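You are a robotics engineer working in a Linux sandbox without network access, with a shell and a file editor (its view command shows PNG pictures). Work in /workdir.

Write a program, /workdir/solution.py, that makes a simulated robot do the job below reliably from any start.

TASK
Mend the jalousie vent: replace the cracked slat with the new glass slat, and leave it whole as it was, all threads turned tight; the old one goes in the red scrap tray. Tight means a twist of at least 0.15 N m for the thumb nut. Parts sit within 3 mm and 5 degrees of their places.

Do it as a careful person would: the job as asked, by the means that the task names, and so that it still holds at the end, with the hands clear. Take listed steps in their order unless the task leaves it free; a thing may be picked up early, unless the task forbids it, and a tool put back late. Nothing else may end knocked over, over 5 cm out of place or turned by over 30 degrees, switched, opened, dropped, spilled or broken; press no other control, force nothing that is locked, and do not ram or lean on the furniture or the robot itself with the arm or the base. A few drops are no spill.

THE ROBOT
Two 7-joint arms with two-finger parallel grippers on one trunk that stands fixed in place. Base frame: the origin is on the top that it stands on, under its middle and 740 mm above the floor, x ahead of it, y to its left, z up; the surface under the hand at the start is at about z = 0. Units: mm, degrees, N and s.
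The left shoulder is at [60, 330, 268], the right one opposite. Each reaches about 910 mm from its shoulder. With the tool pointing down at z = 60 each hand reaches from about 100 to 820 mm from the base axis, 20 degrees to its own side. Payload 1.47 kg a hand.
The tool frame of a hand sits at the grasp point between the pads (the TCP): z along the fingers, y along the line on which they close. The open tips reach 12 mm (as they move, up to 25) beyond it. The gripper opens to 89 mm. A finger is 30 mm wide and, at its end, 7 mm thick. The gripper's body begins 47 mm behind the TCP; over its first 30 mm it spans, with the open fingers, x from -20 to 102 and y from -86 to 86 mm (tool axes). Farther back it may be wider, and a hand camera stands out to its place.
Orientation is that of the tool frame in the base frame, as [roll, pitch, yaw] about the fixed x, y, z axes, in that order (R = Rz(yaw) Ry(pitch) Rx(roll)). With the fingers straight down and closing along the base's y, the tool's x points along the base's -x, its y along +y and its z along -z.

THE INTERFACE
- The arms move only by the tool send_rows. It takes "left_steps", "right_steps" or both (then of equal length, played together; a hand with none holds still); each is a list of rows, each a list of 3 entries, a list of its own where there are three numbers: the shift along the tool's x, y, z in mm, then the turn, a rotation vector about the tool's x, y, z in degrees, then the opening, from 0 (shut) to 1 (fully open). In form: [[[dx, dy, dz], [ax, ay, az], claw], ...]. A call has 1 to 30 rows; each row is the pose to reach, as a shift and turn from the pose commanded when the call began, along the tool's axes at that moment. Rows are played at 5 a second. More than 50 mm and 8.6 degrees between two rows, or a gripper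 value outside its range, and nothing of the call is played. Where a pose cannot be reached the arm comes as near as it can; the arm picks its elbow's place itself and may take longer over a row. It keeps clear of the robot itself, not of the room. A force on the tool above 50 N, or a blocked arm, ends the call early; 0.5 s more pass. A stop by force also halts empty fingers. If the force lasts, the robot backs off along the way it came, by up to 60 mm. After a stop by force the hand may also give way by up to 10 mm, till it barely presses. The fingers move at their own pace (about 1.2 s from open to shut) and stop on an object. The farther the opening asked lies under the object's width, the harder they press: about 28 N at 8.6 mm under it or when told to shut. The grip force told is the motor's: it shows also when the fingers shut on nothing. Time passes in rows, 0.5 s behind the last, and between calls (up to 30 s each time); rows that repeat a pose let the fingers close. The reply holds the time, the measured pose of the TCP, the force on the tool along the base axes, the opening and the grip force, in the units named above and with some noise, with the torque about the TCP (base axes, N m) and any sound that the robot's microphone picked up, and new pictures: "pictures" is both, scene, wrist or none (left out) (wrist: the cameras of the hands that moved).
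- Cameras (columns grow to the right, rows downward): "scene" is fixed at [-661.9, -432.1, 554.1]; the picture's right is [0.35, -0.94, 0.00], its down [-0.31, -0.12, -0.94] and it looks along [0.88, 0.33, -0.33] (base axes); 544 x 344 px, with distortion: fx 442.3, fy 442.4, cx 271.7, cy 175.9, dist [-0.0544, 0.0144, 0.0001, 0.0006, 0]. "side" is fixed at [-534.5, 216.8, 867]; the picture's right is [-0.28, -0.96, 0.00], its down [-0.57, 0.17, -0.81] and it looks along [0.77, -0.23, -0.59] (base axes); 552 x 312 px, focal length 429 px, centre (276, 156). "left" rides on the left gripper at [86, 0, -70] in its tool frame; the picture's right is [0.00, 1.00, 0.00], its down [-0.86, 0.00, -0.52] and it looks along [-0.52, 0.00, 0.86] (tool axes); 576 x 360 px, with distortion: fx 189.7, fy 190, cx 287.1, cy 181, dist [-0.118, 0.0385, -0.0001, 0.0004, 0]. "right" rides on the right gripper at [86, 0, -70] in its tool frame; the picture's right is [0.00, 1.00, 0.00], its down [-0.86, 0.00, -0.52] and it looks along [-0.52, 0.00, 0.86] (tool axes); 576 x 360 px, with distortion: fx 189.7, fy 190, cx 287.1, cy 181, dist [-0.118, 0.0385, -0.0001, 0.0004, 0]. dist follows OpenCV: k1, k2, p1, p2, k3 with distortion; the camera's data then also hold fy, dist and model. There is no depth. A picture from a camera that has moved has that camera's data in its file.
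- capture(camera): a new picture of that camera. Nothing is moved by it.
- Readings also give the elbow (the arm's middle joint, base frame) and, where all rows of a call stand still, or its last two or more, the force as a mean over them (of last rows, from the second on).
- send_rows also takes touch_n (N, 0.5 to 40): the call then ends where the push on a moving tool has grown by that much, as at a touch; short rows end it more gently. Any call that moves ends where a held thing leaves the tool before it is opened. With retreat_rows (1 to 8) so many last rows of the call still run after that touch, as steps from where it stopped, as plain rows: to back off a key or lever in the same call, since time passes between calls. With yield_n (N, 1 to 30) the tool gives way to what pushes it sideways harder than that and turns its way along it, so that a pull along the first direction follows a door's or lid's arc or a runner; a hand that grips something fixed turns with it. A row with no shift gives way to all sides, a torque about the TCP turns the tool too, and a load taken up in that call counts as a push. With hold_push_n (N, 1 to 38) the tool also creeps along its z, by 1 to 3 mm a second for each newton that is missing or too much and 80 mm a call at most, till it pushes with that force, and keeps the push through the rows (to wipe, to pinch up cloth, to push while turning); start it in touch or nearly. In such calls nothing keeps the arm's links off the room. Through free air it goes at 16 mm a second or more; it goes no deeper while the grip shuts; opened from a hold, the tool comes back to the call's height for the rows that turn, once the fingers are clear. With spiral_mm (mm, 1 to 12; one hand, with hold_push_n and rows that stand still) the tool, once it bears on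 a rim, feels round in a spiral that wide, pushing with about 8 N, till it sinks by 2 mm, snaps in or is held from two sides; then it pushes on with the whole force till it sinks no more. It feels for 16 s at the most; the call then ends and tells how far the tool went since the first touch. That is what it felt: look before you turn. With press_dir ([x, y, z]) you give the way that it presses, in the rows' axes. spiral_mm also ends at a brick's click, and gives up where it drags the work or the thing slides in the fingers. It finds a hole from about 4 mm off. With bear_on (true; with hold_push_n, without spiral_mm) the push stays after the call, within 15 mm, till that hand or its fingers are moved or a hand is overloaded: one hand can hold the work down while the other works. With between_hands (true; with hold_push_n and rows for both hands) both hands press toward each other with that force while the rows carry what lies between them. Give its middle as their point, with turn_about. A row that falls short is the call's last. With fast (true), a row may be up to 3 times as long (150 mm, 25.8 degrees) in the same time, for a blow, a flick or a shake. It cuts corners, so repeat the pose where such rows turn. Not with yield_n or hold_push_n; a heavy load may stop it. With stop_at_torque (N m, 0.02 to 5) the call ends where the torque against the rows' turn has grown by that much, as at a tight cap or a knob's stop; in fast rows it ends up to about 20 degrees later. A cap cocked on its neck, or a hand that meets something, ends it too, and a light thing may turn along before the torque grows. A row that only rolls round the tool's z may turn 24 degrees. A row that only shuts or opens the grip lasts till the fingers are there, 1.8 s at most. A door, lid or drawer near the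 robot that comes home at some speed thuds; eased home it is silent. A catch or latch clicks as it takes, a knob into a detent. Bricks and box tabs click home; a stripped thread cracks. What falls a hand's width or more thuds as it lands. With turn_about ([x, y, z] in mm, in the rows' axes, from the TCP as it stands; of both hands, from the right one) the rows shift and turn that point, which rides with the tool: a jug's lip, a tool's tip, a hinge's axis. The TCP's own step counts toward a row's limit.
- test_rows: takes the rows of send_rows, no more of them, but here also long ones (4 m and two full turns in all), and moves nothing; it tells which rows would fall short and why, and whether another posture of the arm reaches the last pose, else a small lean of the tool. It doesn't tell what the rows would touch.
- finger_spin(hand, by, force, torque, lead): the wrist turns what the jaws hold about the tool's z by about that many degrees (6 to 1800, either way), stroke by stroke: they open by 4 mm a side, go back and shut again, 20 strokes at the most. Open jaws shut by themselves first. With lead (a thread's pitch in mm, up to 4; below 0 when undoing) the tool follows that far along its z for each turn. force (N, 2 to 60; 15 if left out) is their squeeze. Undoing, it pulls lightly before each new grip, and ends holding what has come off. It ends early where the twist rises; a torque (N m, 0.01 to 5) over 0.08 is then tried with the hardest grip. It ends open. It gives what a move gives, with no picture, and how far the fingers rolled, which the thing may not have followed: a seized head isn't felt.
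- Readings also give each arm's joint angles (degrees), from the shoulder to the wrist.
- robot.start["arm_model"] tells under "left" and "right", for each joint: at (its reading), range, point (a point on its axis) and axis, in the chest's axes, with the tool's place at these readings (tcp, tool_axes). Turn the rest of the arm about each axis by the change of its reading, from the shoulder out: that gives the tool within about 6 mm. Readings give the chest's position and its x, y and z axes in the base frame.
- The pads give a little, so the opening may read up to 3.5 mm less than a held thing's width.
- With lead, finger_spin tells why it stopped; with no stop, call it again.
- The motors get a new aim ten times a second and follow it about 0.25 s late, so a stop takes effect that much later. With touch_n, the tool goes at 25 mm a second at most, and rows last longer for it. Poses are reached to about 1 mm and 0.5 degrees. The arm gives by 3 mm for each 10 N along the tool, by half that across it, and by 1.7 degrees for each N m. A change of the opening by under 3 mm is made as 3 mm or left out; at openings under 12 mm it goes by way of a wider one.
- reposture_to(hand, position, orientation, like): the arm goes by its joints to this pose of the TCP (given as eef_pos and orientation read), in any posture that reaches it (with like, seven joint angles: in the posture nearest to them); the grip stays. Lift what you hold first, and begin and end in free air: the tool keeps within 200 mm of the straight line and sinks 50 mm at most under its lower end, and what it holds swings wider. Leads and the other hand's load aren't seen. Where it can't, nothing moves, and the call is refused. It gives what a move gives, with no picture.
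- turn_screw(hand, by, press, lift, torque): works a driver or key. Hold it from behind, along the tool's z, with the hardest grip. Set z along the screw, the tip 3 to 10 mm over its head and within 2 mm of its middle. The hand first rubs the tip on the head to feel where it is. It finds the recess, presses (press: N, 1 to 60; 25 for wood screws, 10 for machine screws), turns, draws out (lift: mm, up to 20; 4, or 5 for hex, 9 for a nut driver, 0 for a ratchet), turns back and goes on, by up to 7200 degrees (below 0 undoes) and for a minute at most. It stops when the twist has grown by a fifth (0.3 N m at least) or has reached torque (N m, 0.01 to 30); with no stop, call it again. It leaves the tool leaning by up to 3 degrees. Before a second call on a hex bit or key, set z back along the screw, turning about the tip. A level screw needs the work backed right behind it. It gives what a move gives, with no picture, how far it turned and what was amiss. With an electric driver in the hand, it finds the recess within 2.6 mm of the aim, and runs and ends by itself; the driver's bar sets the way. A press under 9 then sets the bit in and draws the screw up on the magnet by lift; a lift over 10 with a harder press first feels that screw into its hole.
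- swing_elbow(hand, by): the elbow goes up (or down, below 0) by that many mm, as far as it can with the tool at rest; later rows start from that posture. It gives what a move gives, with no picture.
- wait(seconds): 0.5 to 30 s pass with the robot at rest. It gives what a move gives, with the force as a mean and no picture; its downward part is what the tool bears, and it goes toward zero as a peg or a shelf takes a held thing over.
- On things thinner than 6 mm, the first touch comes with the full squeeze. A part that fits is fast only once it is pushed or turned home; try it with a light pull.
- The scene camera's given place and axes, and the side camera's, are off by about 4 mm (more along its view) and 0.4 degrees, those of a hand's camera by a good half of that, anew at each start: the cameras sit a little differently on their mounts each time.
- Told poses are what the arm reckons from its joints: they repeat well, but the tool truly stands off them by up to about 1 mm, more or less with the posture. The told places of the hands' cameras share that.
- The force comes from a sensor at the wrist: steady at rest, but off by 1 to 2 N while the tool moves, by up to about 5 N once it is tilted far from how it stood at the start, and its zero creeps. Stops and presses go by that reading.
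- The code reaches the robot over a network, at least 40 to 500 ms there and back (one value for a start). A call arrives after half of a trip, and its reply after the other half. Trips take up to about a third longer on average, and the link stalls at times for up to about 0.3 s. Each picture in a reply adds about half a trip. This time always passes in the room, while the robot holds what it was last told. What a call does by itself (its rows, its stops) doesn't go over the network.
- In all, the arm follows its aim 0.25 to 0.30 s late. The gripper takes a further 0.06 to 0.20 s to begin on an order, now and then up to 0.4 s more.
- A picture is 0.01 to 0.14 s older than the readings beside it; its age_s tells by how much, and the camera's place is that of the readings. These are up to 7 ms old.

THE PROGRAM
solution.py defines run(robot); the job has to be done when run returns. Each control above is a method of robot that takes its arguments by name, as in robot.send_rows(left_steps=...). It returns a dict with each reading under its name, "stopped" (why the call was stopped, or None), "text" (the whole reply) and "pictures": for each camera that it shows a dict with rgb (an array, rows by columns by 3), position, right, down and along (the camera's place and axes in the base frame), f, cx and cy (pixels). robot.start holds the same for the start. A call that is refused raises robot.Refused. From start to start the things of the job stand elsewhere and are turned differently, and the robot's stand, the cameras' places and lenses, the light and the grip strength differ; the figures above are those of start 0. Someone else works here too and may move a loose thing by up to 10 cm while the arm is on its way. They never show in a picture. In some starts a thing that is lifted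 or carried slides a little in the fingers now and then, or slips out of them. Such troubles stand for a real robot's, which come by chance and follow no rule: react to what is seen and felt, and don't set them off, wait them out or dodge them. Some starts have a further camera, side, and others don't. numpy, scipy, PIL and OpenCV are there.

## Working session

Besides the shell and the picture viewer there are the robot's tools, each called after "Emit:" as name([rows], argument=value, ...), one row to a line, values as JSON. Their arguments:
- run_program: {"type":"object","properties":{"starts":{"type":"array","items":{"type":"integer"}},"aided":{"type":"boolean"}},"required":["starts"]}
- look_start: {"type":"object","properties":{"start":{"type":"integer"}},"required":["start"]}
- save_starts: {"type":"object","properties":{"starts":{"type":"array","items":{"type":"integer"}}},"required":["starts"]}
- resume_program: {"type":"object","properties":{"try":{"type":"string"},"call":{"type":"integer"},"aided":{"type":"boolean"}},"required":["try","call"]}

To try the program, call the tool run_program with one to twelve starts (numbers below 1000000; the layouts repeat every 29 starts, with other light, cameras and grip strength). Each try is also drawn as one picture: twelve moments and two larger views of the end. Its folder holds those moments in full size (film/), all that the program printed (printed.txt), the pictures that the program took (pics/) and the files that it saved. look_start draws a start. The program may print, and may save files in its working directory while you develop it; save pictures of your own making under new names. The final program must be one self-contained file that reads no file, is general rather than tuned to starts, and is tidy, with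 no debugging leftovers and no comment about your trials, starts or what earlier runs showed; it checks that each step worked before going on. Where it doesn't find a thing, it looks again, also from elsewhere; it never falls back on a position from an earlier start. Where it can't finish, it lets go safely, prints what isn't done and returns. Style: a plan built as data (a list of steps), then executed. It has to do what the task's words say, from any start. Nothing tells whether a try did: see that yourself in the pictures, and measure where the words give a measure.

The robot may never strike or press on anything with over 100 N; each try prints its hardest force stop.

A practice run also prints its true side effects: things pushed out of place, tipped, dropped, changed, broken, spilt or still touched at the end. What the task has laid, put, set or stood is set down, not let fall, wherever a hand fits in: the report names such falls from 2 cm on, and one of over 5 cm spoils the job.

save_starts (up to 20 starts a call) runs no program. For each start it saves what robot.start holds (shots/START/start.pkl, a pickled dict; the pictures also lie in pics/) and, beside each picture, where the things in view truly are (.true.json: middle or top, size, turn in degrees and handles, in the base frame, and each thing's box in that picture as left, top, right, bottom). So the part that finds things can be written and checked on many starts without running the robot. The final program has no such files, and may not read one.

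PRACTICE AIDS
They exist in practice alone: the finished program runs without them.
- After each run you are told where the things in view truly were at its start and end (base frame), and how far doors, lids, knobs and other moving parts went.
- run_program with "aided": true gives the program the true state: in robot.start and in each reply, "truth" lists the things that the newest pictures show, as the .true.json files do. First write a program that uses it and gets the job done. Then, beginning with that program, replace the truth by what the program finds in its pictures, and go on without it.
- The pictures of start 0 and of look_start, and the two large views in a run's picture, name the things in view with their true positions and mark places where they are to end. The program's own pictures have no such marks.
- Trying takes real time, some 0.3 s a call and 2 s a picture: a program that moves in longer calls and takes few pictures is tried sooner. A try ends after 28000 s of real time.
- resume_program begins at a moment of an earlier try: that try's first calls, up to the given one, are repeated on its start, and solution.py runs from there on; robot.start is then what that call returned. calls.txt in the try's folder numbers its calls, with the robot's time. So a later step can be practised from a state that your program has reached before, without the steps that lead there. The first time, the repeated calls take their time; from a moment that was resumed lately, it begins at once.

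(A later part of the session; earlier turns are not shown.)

Emit:
run_program(starts=[290,291,292,293,294,295,297,298,299,300,301,302])

```text
start 290: the program ran to its end; ended at 814 s after 454 calls; force stops 0; side effects: none; picture: runs/032_start290/film.png
truly, at the start (base frame, mm): jalousie frame middle [419.0, -4.0, 53.0], turned 24.0 degrees; glass slat middle [345.0, -37.0, 44.0], turned 24.0 degrees; glass slat middle [395.0, -14.0, 44.0], turned 24.0 degrees; glass slat middle [145.0, -6.0, 48.0], turned -5.0 degrees; glass slat middle [496.0, 31.0, 44.0], turned 24.0 degrees; keeper bar middle [419.0, -4.0, 87.0], turned 24.0 degrees; thumb nut middle [287.0, -64.0, 100.0], turned 24.0 degrees; thumb nut middle [551.0, 56.0, 100.0], turned 24.0 degrees; cracked slat middle [445.0, 9.0, 44.0], turned 24.0 degrees; red scrap tray top [708.0, -91.0, 4.0], turned 5.0 degrees; leaflet middle [590.0, 310.0, 133.0], turned 1.0 degrees; scrap tray middle [708.0, -91.0, 18.0], turned 5.0 degrees; slat holder middle [145.0, -6.0, 17.0], turned -5.0 degrees
truly, at the end (base frame, mm): jalousie frame middle [418.0, -3.0, 53.0], turned 24.0 degrees; glass slat middle [344.0, -36.0, 44.0], turned 24.0 degrees; glass slat middle [394.0, -13.0, 44.0], turned 24.0 degrees; glass slat middle [444.0, 10.0, 44.0], turned -156.0 degrees; glass slat middle [495.0, 32.0, 44.0], turned 24.0 degrees; keeper bar middle [419.0, -3.0, 86.0], turned 24.0 degrees; thumb nut middle [286.0, -62.0, 100.0], turned 34.0 degrees; thumb nut middle [550.0, 57.0, 100.0], turned -109.0 degrees; cracked slat middle [721.0, -93.0, 7.0], turned -1.0 degrees; red scrap tray top [708.0, -91.0, 4.0], turned 5.0 degrees; leaflet middle [590.0, 310.0, 133.0], turned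 1.0 degrees
find the vent, the new slat and the scrap tray
stand the leaflet up, should it have toppled
find what was hidden
find the cracked slat
undo the first thumb nut
undo the second thumb nut
take the keeper bar off
lay the cracked slat in the scrap tray
fit the new slat
put the keeper bar back
tighten the first thumb nut
tighten the second thumb nut
  trouble: the second nut can't be put there as it is held
  trouble: the second nut has to be taken anew
The vent is mended.

start 291: the simulator could not run this start; take another

start 292: the program ran to its end; ended at 855 s after 436 calls; force stops 0; side effects: none; picture: runs/032_start292/film.png
truly, at the start (base frame, mm): jalousie frame middle [437.0, -142.0, 53.0], turned -39.0 degrees; glass slat middle [374.0, -91.0, 44.0], turned -39.0 degrees; glass slat middle [417.0, -126.0, 44.0], turned -39.0 degrees; glass slat middle [223.0, -28.0, 48.0], turned -35.0 degrees; glass slat middle [503.0, -195.0, 44.0], turned -39.0 degrees; keeper bar middle [437.0, -142.0, 87.0], turned -39.0 degrees; thumb nut middle [324.0, -51.0, 100.0], turned -39.0 degrees; thumb nut middle [550.0, -233.0, 100.0], turned -39.0 degrees; cracked slat middle [460.0, -160.0, 44.0], turned -39.0 degrees; red scrap tray top [759.0, -334.0, 4.0], turned -39.0 degrees; leaflet middle [625.0, 40.0, 133.0], turned -38.0 degrees; slat holder middle [223.0, -28.0, 17.0], turned -35.0 degrees
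truly, at the end (base frame, mm): jalousie frame middle [437.0, -141.0, 53.0], turned -39.0 degrees; glass slat middle [374.0, -90.0, 44.0], turned -39.0 degrees; glass slat middle [417.0, -125.0, 44.0], turned -39.0 degrees; glass slat middle [460.0, -159.0, 44.0], turned -39.0 degrees; glass slat middle [503.0, -194.0, 44.0], turned -39.0 degrees; keeper bar middle [438.0, -140.0, 86.0], turned -39.0 degrees; thumb nut middle [324.0, -50.0, 100.0], turned 118.0 degrees; thumb nut middle [550.0, -232.0, 100.0], turned 127.0 degrees; cracked slat middle [767.0, -339.0, 7.0], turned -36.0 degrees; red scrap tray top [759.0, -334.0, 4.0], turned -39.0 degrees
find the vent, the new slat and the scrap tray
stand the leaflet up, should it have toppled
find what was hidden
find the cracked slat
undo the first thumb nut
undo the second thumb nut
take the keeper bar off
lay the cracked slat in the scrap tray
fit the new slat
put the keeper bar back
tighten the first thumb nut
  trouble: the first nut isn't where it was seen
tighten the second thumb nut
The vent is mended.

start 293: the program ran to its end; ended at 846 s after 424 calls; force stops 0; side effects: none; picture: runs/032_start293/film.png
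truly, at the start (base frame, mm): jalousie frame middle [305.0, -164.0, 53.0], turned -60.0 degrees; glass slat middle [264.0, -94.0, 44.0], turned -60.0 degrees; glass slat middle [292.0, -142.0, 44.0], turned -60.0 degrees; glass slat middle [150.0, 34.0, 48.0], turned -42.0 degrees; glass slat middle [347.0, -237.0, 44.0], turned -60.0 degrees; keeper bar middle [305.0, -164.0, 87.0], turned -60.0 degrees; thumb nut middle [232.0, -38.0, 100.0], turned -60.0 degrees; thumb nut middle [377.0, -290.0, 100.0], turned -60.0 degrees; cracked slat middle [319.0, -189.0, 44.0], turned -60.0 degrees; red scrap tray top [572.0, -539.0, 4.0], turned -79.0 degrees; scrap tray middle [572.0, -539.0, 18.0], turned -79.0 degrees; leaflet middle [553.0, -61.0, 133.0], turned -45.0 degrees; slat holder middle [150.0, 34.0, 17.0], turned -42.0 degrees
truly, at the end (base frame, mm): jalousie frame middle [304.0, -164.0, 53.0], turned -60.0 degrees; glass slat middle [263.0, -94.0, 44.0], turned -60.0 degrees; glass slat middle [291.0, -141.0, 44.0], turned -60.0 degrees; glass slat middle [319.0, -189.0, 44.0], turned -60.0 degrees; glass slat middle [346.0, -237.0, 44.0], turned -60.0 degrees; keeper bar middle [304.0, -164.0, 86.0], turned -60.0 degrees; thumb nut middle [231.0, -38.0, 100.0], turned 166.0 degrees; thumb nut middle [376.0, -289.0, 100.0], turned 108.0 degrees; cracked slat middle [590.0, -549.0, 7.0], turned 100.0 degrees; red scrap tray top [572.0, -539.0, 4.0], turned -79.0 degrees; leaflet middle [553.0, -61.0, 133.0], turned -45.0 degrees
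find the vent, the new slat and the scrap tray
stand the leaflet up, should it have toppled
find what was hidden
find the cracked slat
undo the first thumb nut
undo the second thumb nut
take the keeper bar off
lay the cracked slat in the scrap tray
fit the new slat
put the keeper bar back
tighten the first thumb nut
tighten the second thumb nut
The vent is mended.

start 294: the program ran to its end; ended at 1578 s after 683 calls; force stops 0; side effects: none; picture: runs/032_start294/film.png
truly, at the start (base frame, mm): jalousie frame middle [554.0, -101.0, 53.0], turned -8.0 degrees; glass slat middle [474.0, -89.0, 44.0], turned -8.0 degrees; glass slat middle [529.0, -97.0, 44.0], turned -8.0 degrees; glass slat middle [246.0, -72.0, 48.0], turned -5.0 degrees; glass slat middle [638.0, -113.0, 44.0], turned -8.0 degrees; keeper bar middle [554.0, -101.0, 87.0], turned -8.0 degrees; thumb nut middle [411.0, -80.0, 100.0], turned -8.0 degrees; thumb nut middle [698.0, -121.0, 100.0], turned -8.0 degrees; cracked slat middle [583.0, -105.0, 44.0], turned -8.0 degrees; red scrap tray top [871.0, 157.0, 4.0], turned 6.0 degrees; leaflet middle [446.0, 296.0, 133.0], turned -5.0 degrees; slat holder middle [246.0, -72.0, 17.0], turned -5.0 degrees
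truly, at the end (base frame, mm): jalousie frame middle [554.0, -100.0, 53.0], turned -8.0 degrees; glass slat middle [474.0, -88.0, 44.0], turned -8.0 degrees; glass slat middle [529.0, -97.0, 44.0], turned -8.0 degrees; glass slat middle [583.0, -104.0, 44.0], turned 172.0 degrees; glass slat middle [637.0, -113.0, 44.0], turned -8.0 degrees; keeper bar middle [554.0, -100.0, 87.0], turned -9.0 degrees; thumb nut middle [550.0, -214.0, 14.0], turned 14.0 degrees; thumb nut middle [551.0, 83.0, 8.0], turned -69.0 degrees; cracked slat middle [885.0, 156.0, 7.0], turned -179.0 degrees; red scrap tray top [871.0, 157.0, 4.0], turned 6.0 degrees; leaflet middle [446.0, 296.0, 133.0], turned -5.0 degrees
find the vent, the new slat and the scrap tray
stand the leaflet up, should it have toppled
find what was hidden
find the cracked slat
undo the first thumb nut
undo the second thumb nut
take the keeper bar off
lay the cracked slat in the scrap tray
fit the new slat
put the keeper bar back
tighten the first thumb nut
  trouble: the first nut slipped out of the fingers
  trouble: the first nut can't be put there as it is held
  trouble: the first nut doesn't lie as it should
  trouble: the first nut can't be put there as it is held
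  trouble: the first nut slipped out of the fingers
  trouble: the first nut can't be found
  trouble: the first nut can't be found
  trouble: the first nut can't be found
  trouble: the first nut can't be found
  trouble: the first nut can't be found
  trouble: the first nut can't be found
  trouble: the first nut can't be found
  trouble: the first nut can't be found
  trouble: the first nut can't be found
Not done: tighten the first thumb nut; tighten the second thumb nut.

start 295: the program ran to its end; ended at 980 s after 548 calls; force stops 0; side effects: none; picture: runs/032_start295/film.png
truly, at the start (base frame, mm): jalousie frame middle [419.0, -171.0, 53.0], turned -56.0 degrees; glass slat middle [374.0, -104.0, 44.0], turned -56.0 degrees; glass slat middle [404.0, -149.0, 44.0], turned -56.0 degrees; glass slat middle [121.0, 81.0, 48.0], turned 28.0 degrees; glass slat middle [466.0, -240.0, 44.0], turned -56.0 degrees; keeper bar middle [419.0, -171.0, 87.0], turned -56.0 degrees; thumb nut middle [338.0, -50.0, 100.0], turned -56.0 degrees; thumb nut middle [500.0, -291.0, 100.0], turned -56.0 degrees; cracked slat middle [435.0, -195.0, 44.0], turned -56.0 degrees; red scrap tray top [797.0, -93.0, 4.0], turned -28.0 degrees; leaflet middle [480.0, 189.0, 133.0], turned 12.0 degrees; slat holder middle [121.0, 81.0, 17.0], turned 28.0 degrees
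truly, at the end (base frame, mm): jalousie frame middle [418.0, -170.0, 53.0], turned -56.0 degrees; glass slat middle [373.0, -103.0, 44.0], turned -56.0 degrees; glass slat middle [404.0, -149.0, 44.0], turned -56.0 degrees; glass slat middle [435.0, -194.0, 44.0], turned 124.0 degrees; glass slat middle [465.0, -240.0, 44.0], turned -56.0 degrees; keeper bar middle [418.0, -170.0, 86.0], turned -56.0 degrees; thumb nut middle [337.0, -50.0, 100.0], turned 50.0 degrees; thumb nut middle [499.0, -291.0, 100.0], turned -115.0 degrees; cracked slat middle [812.0, -99.0, 7.0], turned -27.0 degrees; red scrap tray top [797.0, -93.0, 4.0], turned -28.0 degrees; leaflet middle [480.0, 189.0, 133.0], turned 12.0 degrees
find the vent, the new slat and the scrap tray
stand the leaflet up, should it have toppled
find what was hidden
find the cracked slat
undo the first thumb nut
undo the second thumb nut
take the keeper bar off
lay the cracked slat in the scrap tray
fit the new slat
  trouble: the new slat stops 40 mm short of its seat
  trouble: the new slat stops 42 mm short of its seat
  trouble: the new slat stops 40 mm short of its seat
  trouble: the new slat has to be taken anew
put the keeper bar back
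tighten the first thumb nut
tighten the second thumb nut
The vent is mended.

start 297: the program ran to its end; ended at 786 s after 410 calls; force stops 0; side effects: none; picture: runs/032_start297/film.png
truly, at the start (base frame, mm): jalousie frame middle [489.0, -53.0, 53.0], turned -39.0 degrees; glass slat middle [426.0, -2.0, 44.0], turned -39.0 degrees; glass slat middle [469.0, -37.0, 44.0], turned -39.0 degrees; glass slat middle [173.0, -27.0, 48.0], turned -12.0 degrees; glass slat middle [554.0, -106.0, 44.0], turned -39.0 degrees; keeper bar middle [489.0, -53.0, 87.0], turned -39.0 degrees; thumb nut middle [376.0, 38.0, 100.0], turned -39.0 degrees; thumb nut middle [601.0, -145.0, 100.0], turned -39.0 degrees; cracked slat middle [511.0, -72.0, 44.0], turned -39.0 degrees; red scrap tray top [807.0, 186.0, 4.0], turned -17.0 degrees; leaflet middle [481.0, 331.0, 133.0], turned -1.0 degrees; slat holder middle [173.0, -27.0, 17.0], turned -12.0 degrees
truly, at the end (base frame, mm): jalousie frame middle [488.0, -54.0, 53.0], turned -39.0 degrees; glass slat middle [426.0, -3.0, 44.0], turned -39.0 degrees; glass slat middle [468.0, -37.0, 44.0], turned -39.0 degrees; glass slat middle [511.0, -72.0, 44.0], turned 141.0 degrees; glass slat middle [554.0, -107.0, 44.0], turned -39.0 degrees; keeper bar middle [488.0, -54.0, 86.0], turned -39.0 degrees; thumb nut middle [376.0, 38.0, 100.0], turned -55.0 degrees; thumb nut middle [601.0, -145.0, 100.0], turned 128.0 degrees; cracked slat middle [807.0, 186.0, 7.0], turned 116.0 degrees; red scrap tray top [807.0, 186.0, 4.0], turned -17.0 degrees; leaflet middle [481.0, 331.0, 133.0], turned -1.0 degrees
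find the vent, the new slat and the scrap tray
stand the leaflet up, should it have toppled
find what was hidden
find the cracked slat
undo the first thumb nut
undo the second thumb nut
take the keeper bar off
lay the cracked slat in the scrap tray
fit the new slat
put the keeper bar back
tighten the first thumb nut
tighten the second thumb nut
The vent is mended.

start 298: the program ran to its end; ended at 2079 s after 912 calls; force stops 0; side effects: none; picture: runs/032_start298/film.png
truly, at the start (base frame, mm): jalousie frame middle [209.0, -184.0, 53.0], turned -70.0 degrees; glass slat middle [181.0, -108.0, 44.0], turned -70.0 degrees; glass slat middle [200.0, -160.0, 44.0], turned -70.0 degrees; glass slat middle [115.0, 123.0, 48.0], turned -32.0 degrees; glass slat middle [238.0, -263.0, 44.0], turned -70.0 degrees; keeper bar middle [209.0, -184.0, 87.0], turned -70.0 degrees; thumb nut middle [159.0, -48.0, 100.0], turned -70.0 degrees; thumb nut middle [259.0, -320.0, 100.0], turned -70.0 degrees; cracked slat middle [219.0, -211.0, 44.0], turned -70.0 degrees; red scrap tray top [470.0, -468.0, 4.0], turned -59.0 degrees; leaflet middle [521.0, -44.0, 133.0], turned -30.0 degrees; scrap tray middle [470.0, -468.0, 18.0], turned -59.0 degrees
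truly, at the end (base frame, mm): jalousie frame middle [209.0, -183.0, 53.0], turned -70.0 degrees; glass slat middle [181.0, -107.0, 44.0], turned -70.0 degrees; glass slat middle [200.0, -159.0, 44.0], turned -70.0 degrees; glass slat middle [220.0, -210.0, 44.0], turned -70.0 degrees; glass slat middle [238.0, -262.0, 44.0], turned -70.0 degrees; keeper bar middle [209.0, -183.0, 87.0], turned -70.0 degrees; thumb nut middle [159.0, -47.0, 100.0], turned 125.0 degrees; thumb nut middle [258.0, -319.0, 101.0], turned -170.0 degrees; cracked slat middle [473.0, -475.0, 7.0], turned -62.0 degrees; red scrap tray top [469.0, -463.0, 4.0], turned -57.0 degrees; scrap tray middle [469.0, -463.0, 18.0], turned -57.0 degrees; leaflet middle [521.0, -44.0, 133.0], turned -30.0 degrees
find the vent, the new slat and the scrap tray
stand the leaflet up, should it have toppled
find what was hidden
find the cracked slat
undo the first thumb nut
undo the second thumb nut
  trouble: the second nut slipped out of the fingers
  trouble: the second nut doesn't lie as it should
  trouble: the second nut doesn't lie as it should
take the keeper bar off
lay the cracked slat in the scrap tray
fit the new slat
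put the keeper bar back
tighten the first thumb nut
tighten the second thumb nut
  trouble: the jaws shut to 19 mm, not on the second nut
  trouble: the second nut can't be put there as it is held
  trouble: the second nut has to be taken anew
  trouble: the jaws shut to 18 mm, not on the second nut
  trouble: the way in has to be chosen anew
  trouble: the second nut can't be put there as it is held
  trouble: the second nut has to be taken anew
  trouble: the jaws shut to 18 mm, not on the second nut
  trouble: the second nut can't be put there as it is held
  trouble: the second nut has to be taken anew
  trouble: the jaws shut to 18 mm, not on the second nut
  trouble: the second nut can't be put there as it is held
  trouble: the second nut has to be taken anew
  trouble: the jaws shut to 18 mm, not on the second nut
Not done: tighten the second thumb nut.

start 299: the program ran to its end; ended at 951 s after 425 calls; force stops 0; side effects: none; picture: runs/032_start299/film.png
truly, at the start (base frame, mm): jalousie frame middle [389.0, -187.0, 53.0], turned -36.0 degrees; glass slat middle [324.0, -140.0, 44.0], turned -36.0 degrees; glass slat middle [368.0, -172.0, 44.0], turned -36.0 degrees; glass slat middle [173.0, -47.0, 48.0], turned -33.0 degrees; glass slat middle [457.0, -237.0, 44.0], turned -36.0 degrees; keeper bar middle [389.0, -187.0, 87.0], turned -36.0 degrees; thumb nut middle [272.0, -102.0, 100.0], turned -36.0 degrees; thumb nut middle [506.0, -273.0, 100.0], turned -36.0 degrees; cracked slat middle [413.0, -204.0, 44.0], turned -36.0 degrees; red scrap tray top [692.0, -393.0, 4.0], turned -66.0 degrees; leaflet middle [551.0, 15.0, 133.0], turned -44.0 degrees; slat holder middle [173.0, -47.0, 17.0], turned -33.0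 degrees
truly, at the end (base frame, mm): jalousie frame middle [389.0, -188.0, 53.0], turned -37.0 degrees; glass slat middle [324.0, -139.0, 44.0], turned -37.0 degrees; glass slat middle [368.0, -172.0, 44.0], turned -37.0 degrees; glass slat middle [413.0, -205.0, 44.0], turned -37.0 degrees; glass slat middle [456.0, -238.0, 44.0], turned -37.0 degrees; keeper bar middle [389.0, -186.0, 86.0], turned -37.0 degrees; thumb nut middle [273.0, -101.0, 100.0], turned 39.0 degrees; thumb nut middle [505.0, -275.0, 100.0], turned 162.0 degrees; cracked slat middle [699.0, -405.0, 7.0], turned -63.0 degrees; red scrap tray top [692.0, -393.0, 4.0], turned -66.0 degrees; scrap tray middle [692.0, -393.0, 18.0], turned -66.0 degrees
find the vent, the new slat and the scrap tray
stand the leaflet up, should it have toppled
find what was hidden
find the cracked slat
undo the first thumb nut
undo the second thumb nut
take the keeper bar off
lay the cracked slat in the scrap tray
fit the new slat
put the keeper bar back
tighten the first thumb nut
tighten the second thumb nut
The vent is mended.

start 300: the program ran to its end; ended at 778 s after 411 calls; force stops 0; side effects: none; picture: runs/032_start300/film.png
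truly, at the start (base frame, mm): jalousie frame middle [439.0, -31.0, 53.0], turned -53.0 degrees; glass slat middle [390.0, 34.0, 44.0], turned -53.0 degrees; glass slat middle [423.0, -10.0, 44.0], turned -53.0 degrees; glass slat middle [166.0, -11.0, 48.0], turned -26.0 degrees; glass slat middle [489.0, -98.0, 44.0], turned -53.0 degrees; keeper bar middle [439.0, -31.0, 87.0], turned -53.0 degrees; thumb nut middle [352.0, 85.0, 100.0], turned -53.0 degrees; thumb nut middle [526.0, -147.0, 100.0], turned -53.0 degrees; cracked slat middle [456.0, -54.0, 44.0], turned -53.0 degrees; red scrap tray top [735.0, 146.0, 4.0], turned 16.0 degrees; leaflet middle [377.0, 316.0, 133.0], turned -5.0 degrees; slat holder middle [166.0, -11.0, 17.0], turned -26.0 degrees; scrap tray middle [735.0, 146.0, 18.0], turned 16.0 degrees
truly, at the end (base frame, mm): jalousie frame middle [437.0, -32.0, 53.0], turned -53.0 degrees; glass slat middle [389.0, 33.0, 44.0], turned -53.0 degrees; glass slat middle [422.0, -11.0, 44.0], turned -53.0 degrees; glass slat middle [455.0, -55.0, 44.0], turned -53.0 degrees; glass slat middle [487.0, -99.0, 44.0], turned -53.0 degrees; keeper bar middle [437.0, -32.0, 86.0], turned -54.0 degrees; thumb nut middle [351.0, 85.0, 100.0], turned 112.0 degrees; thumb nut middle [523.0, -148.0, 100.0], turned -162.0 degrees; cracked slat middle [741.0, 154.0, 7.0], turned -169.0 degrees; red scrap tray top [735.0, 146.0, 4.0], turned 16.0 degrees; leaflet middle [377.0, 316.0, 133.0], turned -5.0 degrees
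find the vent, the new slat and the scrap tray
stand the leaflet up, should it have toppled
find what was hidden
find the cracked slat
undo the first thumb nut
undo the second thumb nut
take the keeper bar off
lay the cracked slat in the scrap tray
fit the new slat
put the keeper bar back
tighten the first thumb nut
tighten the second thumb nut
The vent is mended.

start 301: the program ran to its end; ended at 1028 s after 615 calls; force stops 0; side effects: none; picture: runs/032_start301/film.png
truly, at the start (base frame, mm): jalousie frame middle [302.0, 193.0, 53.0], turned -31.0 degrees; glass slat middle [233.0, 235.0, 44.0], turned -31.0 degrees; glass slat middle [280.0, 206.0, 44.0], turned -31.0 degrees; glass slat middle [326.0, 430.0, 48.0], turned -121.0 degrees; glass slat middle [374.0, 149.0, 44.0], turned -31.0 degrees; keeper bar middle [302.0, 193.0, 87.0], turned -31.0 degrees; thumb nut middle [178.0, 269.0, 100.0], turned -31.0 degrees; thumb nut middle [426.0, 117.0, 100.0], turned -31.0 degrees; cracked slat middle [327.0, 178.0, 44.0], turned -31.0 degrees; red scrap tray top [464.0, -277.0, 4.0], turned -125.0 degrees; slat holder middle [326.0, 430.0, 17.0], turned -121.0 degrees; leaflet middle [646.0, 151.0, 133.0], turned -102.0 degrees
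truly, at the end (base frame, mm): jalousie frame middle [302.0, 192.0, 53.0], turned -31.0 degrees; glass slat middle [233.0, 234.0, 44.0], turned -31.0 degrees; glass slat middle [280.0, 206.0, 44.0], turned -31.0 degrees; glass slat middle [327.0, 178.0, 44.0], turned -31.0 degrees; glass slat middle [374.0, 148.0, 44.0], turned -31.0 degrees; keeper bar middle [301.0, 192.0, 86.0], turned -31.0 degrees; thumb nut middle [178.0, 268.0, 100.0], turned -25.0 degrees; thumb nut middle [426.0, 117.0, 100.0], turned -41.0 degrees; cracked slat middle [462.0, -284.0, 7.0], turned -115.0 degrees; red scrap tray top [464.0, -277.0, 4.0], turned -125.0 degrees; leaflet middle [646.0, 151.0, 133.0], turned -102.0 degrees; scrap tray middle [464.0, -277.0, 18.0], turned -125.0 degrees
find the vent, the new slat and the scrap tray
stand the leaflet up, should it have toppled
find what was hidden
find the cracked slat
undo the first thumb nut
undo the second thumb nut
take the keeper bar off
lay the cracked slat in the scrap tray
fit the new slat
put the keeper bar back
tighten the first thumb nut
tighten the second thumb nut
  trouble: the second nut has moved
  trouble: the second nut has moved
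The vent is mended.

start 302: the program ran to its end; ended at 958 s after 456 calls; force stops 0; side effects: none; picture: runs/032_start302/film.png
truly, at the start (base frame, mm): jalousie frame middle [328.0, -150.0, 53.0], turned -68.0 degrees; glass slat middle [298.0, -75.0, 44.0], turned -68.0 degrees; glass slat middle [318.0, -126.0, 44.0], turned -68.0 degrees; glass slat middle [134.0, 4.0, 48.0], turned -54.0 degrees; glass slat middle [359.0, -228.0, 44.0], turned -68.0 degrees; keeper bar middle [328.0, -150.0, 87.0], turned -68.0 degrees; thumb nut middle [274.0, -15.0, 100.0], turned -68.0 degrees; thumb nut middle [382.0, -284.0, 100.0], turned -68.0 degrees; cracked slat middle [339.0, -177.0, 44.0], turned -68.0 degrees; red scrap tray top [587.0, -352.0, 4.0], turned -35.0 degrees; leaflet middle [487.0, 196.0, 133.0], turned -49.0 degrees; scrap tray middle [587.0, -352.0, 18.0], turned -35.0 degrees
truly, at the end (base frame, mm): jalousie frame middle [325.0, -152.0, 53.0], turned -67.0 degrees; glass slat middle [294.0, -77.0, 44.0], turned -67.0 degrees; glass slat middle [315.0, -128.0, 44.0], turned -67.0 degrees; glass slat middle [337.0, -179.0, 44.0], turned -67.0 degrees; glass slat middle [358.0, -230.0, 44.0], turned -67.0 degrees; keeper bar middle [326.0, -151.0, 86.0], turned -67.0 degrees; thumb nut middle [269.0, -18.0, 100.0], turned -71.0 degrees; thumb nut middle [381.0, -286.0, 100.0], turned -139.0 degrees; cracked slat middle [590.0, -354.0, 7.0], turned 142.0 degrees; red scrap tray top [587.0, -352.0, 4.0], turned -35.0 degrees; leaflet middle [487.0, 196.0, 133.0], turned -49.0 degrees; scrap tray middle [587.0, -352.0, 18.0], turned -35.0 degrees
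find the vent, the new slat and the scrap tray
stand the leaflet up, should it have toppled
find what was hidden
find the cracked slat
undo the first thumb nut
undo the second thumb nut
take the keeper bar off
lay the cracked slat in the scrap tray
fit the new slat
put the keeper bar back
tighten the first thumb nut
  trouble: the first nut slipped out of the fingers
tighten the second thumb nut
The vent is mended.
```

```bash
cd /workdir; cat dev/rp.py; ls runs/032_start298 runs/032_start298/pics | head -20; ls runs/032_start298/pics | wc -l; sed -n 1,5p runs/032_start298/calls.txt | cut -c1-200; sed -n 84,103p src/26_things.py
```

```text
# rp.py run n... : montage of a run's own pictures (clean builds)
import sys,glob,cv2,json,numpy as np
ims=[]
for t in sys.argv[2:]:
    f=glob.glob('/workdir/runs/%s/pics/%03d_*.png'%(sys.argv[1],int(t)))
    if not f: print('no',t); continue
    im=cv2.resize(cv2.imread(f[0]),(576,360)); cv2.putText(im,f[0].split('/')[-1][:-4],(4,16),0,.55,(0,255,255),1); ims.append(im)
    print(t,json.load(open(f[0][:-3]+'json')).get('position') if glob.glob(f[0][:-3]+'json') else '')
while len(ims)%2: ims.append(ims[0]*0)
cv2.imwrite('/workdir/view/m.png',np.vstack([np.hstack(ims[i:i+2]) for i in range(0,len(ims),2)]))
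runs/032_start298:
calls.txt
film
film.png
pics
printed.txt
solution.py

runs/032_start298/pics:
000_left.json
000_left.png
000_right.json
000_right.png
000_scene.json
000_scene.png
000_side.json
000_side.png
006_scene.json
006_scene.png
007_side.json
546
1 1.4 s send_rows
2 3.1 s send_rows
3 6.7 s reposture_to
4 10.9 s reposture_to
5 11.3 s capture
HOLDER = Kind([], Boxes([block(70, 100, 34)]))
TRAY = Kind([Solid("red", *block(110, 185, 35))], Boxes(TRAY_WALLS))
LEAFLET = Kind([Solid("white", *BOARD), *PRINTED_SLATS], Boxes([BOARD, block(420, 190, 6)]), turns=1)
LEAFLET_BERTH = Boxes([(BOARD[0], BOARD[1] + (24, 36, 20))])
TOPPLED = 75.0
TOPPLED_LEAFLET = Kind([solid.at(tipped(TOPPLED)) for solid in LEAFLET.solids], LEAFLET.body.at(tipped(TOPPLED)), turns=1)

NUT = Part(
    [Solid("yellow", shift(z=10), (27.7, 27.7, 11), sides=20), Solid("yellow", *block(18, 18, 4.5), sides=10)],
    Boxes([block(22, 22, 15.5)]), turns=12, size=(27.7, 27.7, 15.5), flips=False, grasps=(grasp_at(11),),
    lies=(turn(), DOWN, *(turn(z=yaw) @ turn(x=90) for yaw in range(0, 360, 30))),
    odd_grasps=tuple(grasp_at(height, offset * side, lean * side) for side in SIDES for height, offset, lean in (
        (11, 7, 0), (13, 0, 20), (13, 7, 20), (16, 3, 45), (14, 3, 65), (10, 0, 90),
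        (0, 0, 115), (0, 0, 125), (1, 0, 150), (6, 3, 180))),
    rests=tuple(turn(y=lean) for lean in (0, -20, 20, -55, 55, -90, 90, 180)))
BAR = Part(
    [Solid("brown", *block(320, 22, 12))], Boxes([block(320, 22, 12)]), snug=False,
    size=(320, 22, 12), reversing_cost=4.0, lies=(turn(), turn(x=90)),
    grasps=tuple(side @ grasp_at(10.5, 62) for side in (turn(), turn(z=180))),
    odd_grasps=tuple(across @ grasp_at(height, offset, lean) for across, height in ((turn(), 10.5), (shift(z=6) @ turn(x=90), 7))
```

View /workdir/runs/032_start298/film.png

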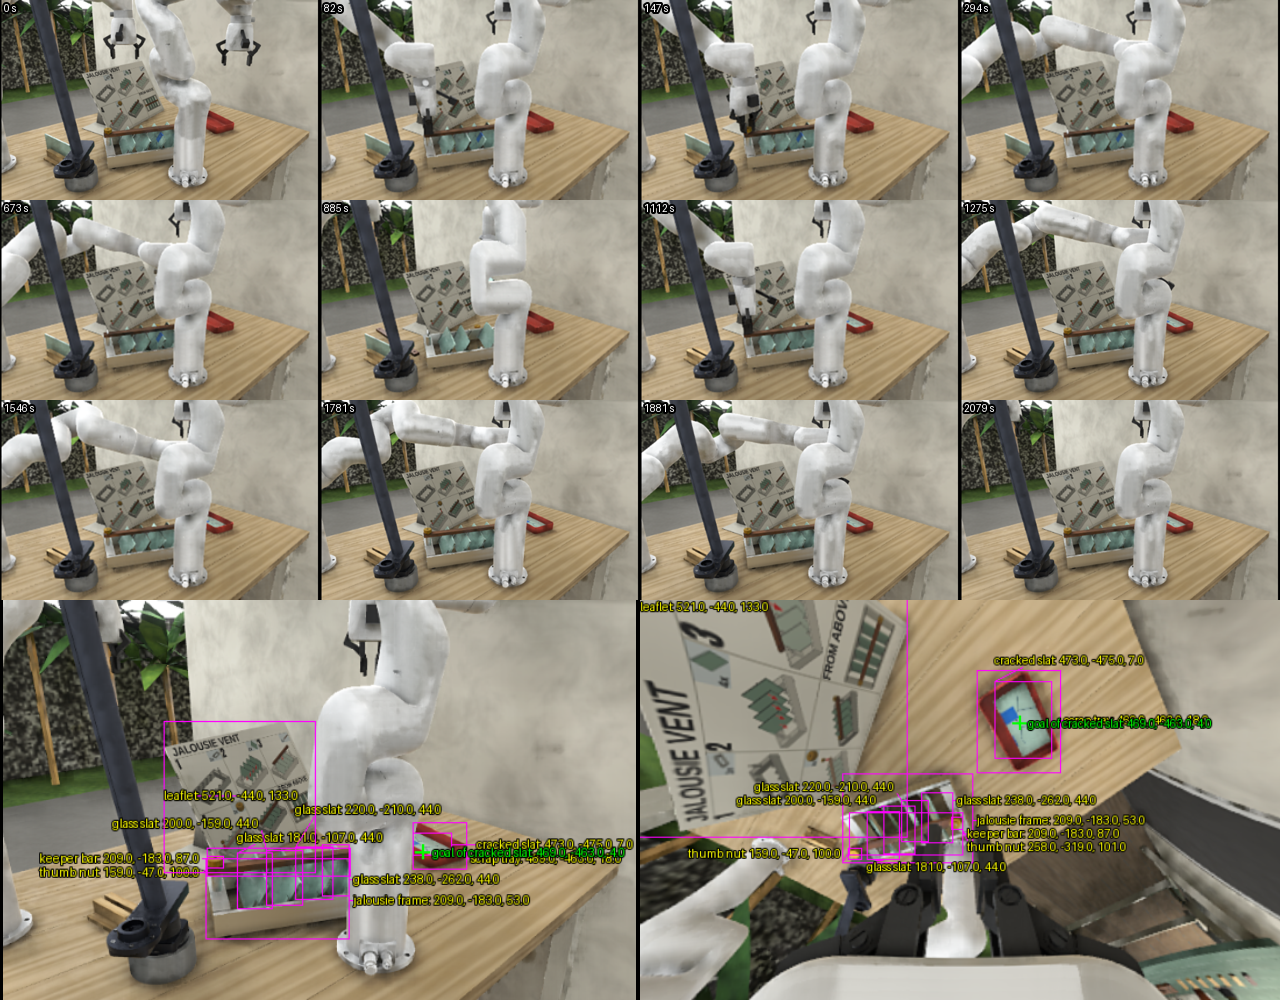

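```bash
cd /workdir; ls; wc -l src/*; cat runs/032_start298/printed.txt | head -60; echo ----; cat runs/032_start294/printed.txt | head -60
```

```text
__pycache__
build.sh
dev
lay.py
lay2.py
pics
runs
shots
solution.py
src
start0
view
    11 src/00_head.py
    93 src/10_geometry.py
    78 src/20_views.py
   108 src/22_shapes.py
   187 src/24_fit.py
   138 src/26_things.py
   155 src/28_scene.py
    99 src/30_arm.py
   156 src/32_hand.py
   231 src/40_planner.py
   325 src/50_places.py
   537 src/60_worker.py
  2118 total
find the vent, the new slat and the scrap tray
stand the leaflet up, should it have toppled
find what was hidden
find the cracked slat
undo the first thumb nut
undo the second thumb nut
  trouble: the second nut slipped out of the fingers
  trouble: the second nut doesn't lie as it should
  trouble: the second nut doesn't lie as it should
take the keeper bar off
lay the cracked slat in the scrap tray
fit the new slat
put the keeper bar back
tighten the first thumb nut
tighten the second thumb nut
  trouble: the jaws shut to 19 mm, not on the second nut
  trouble: the second nut can't be put there as it is held
  trouble: the second nut has to be taken anew
  trouble: the jaws shut to 18 mm, not on the second nut
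  trouble: the way in has to be chosen anew
  trouble: the second nut can't be put there as it is held
  trouble: the second nut has to be taken anew
  trouble: the jaws shut to 18 mm, not on the second nut
  trouble: the second nut can't be put there as it is held
  trouble: the second nut has to be taken anew
  trouble: the jaws shut to 18 mm, not on the second nut
  trouble: the second nut can't be put there as it is held
  trouble: the second nut has to be taken anew
  trouble: the jaws shut to 18 mm, not on the second nut
Not done: tighten the second thumb nut.
----
find the vent, the new slat and the scrap tray
stand the leaflet up, should it have toppled
find what was hidden
find the cracked slat
undo the first thumb nut
undo the second thumb nut
take the keeper bar off
lay the cracked slat in the scrap tray
fit the new slat
put the keeper bar back
tighten the first thumb nut
  trouble: the first nut slipped out of the fingers
  trouble: the first nut can't be put there as it is held
  trouble: the first nut doesn't lie as it should
  trouble: the first nut can't be put there as it is held
  trouble: the first nut slipped out of the fingers
  trouble: the first nut can't be found
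  trouble: the first nut can't be found
  trouble: the first nut can't be found
  trouble: the first nut can't be found
  trouble: the first nut can't be found
  trouble: the first nut can't be found
  trouble: the first nut can't be found
  trouble: the first nut can't be found
  trouble: the first nut can't be found
Not done: tighten the first thumb nut; tighten the second thumb nut.
```

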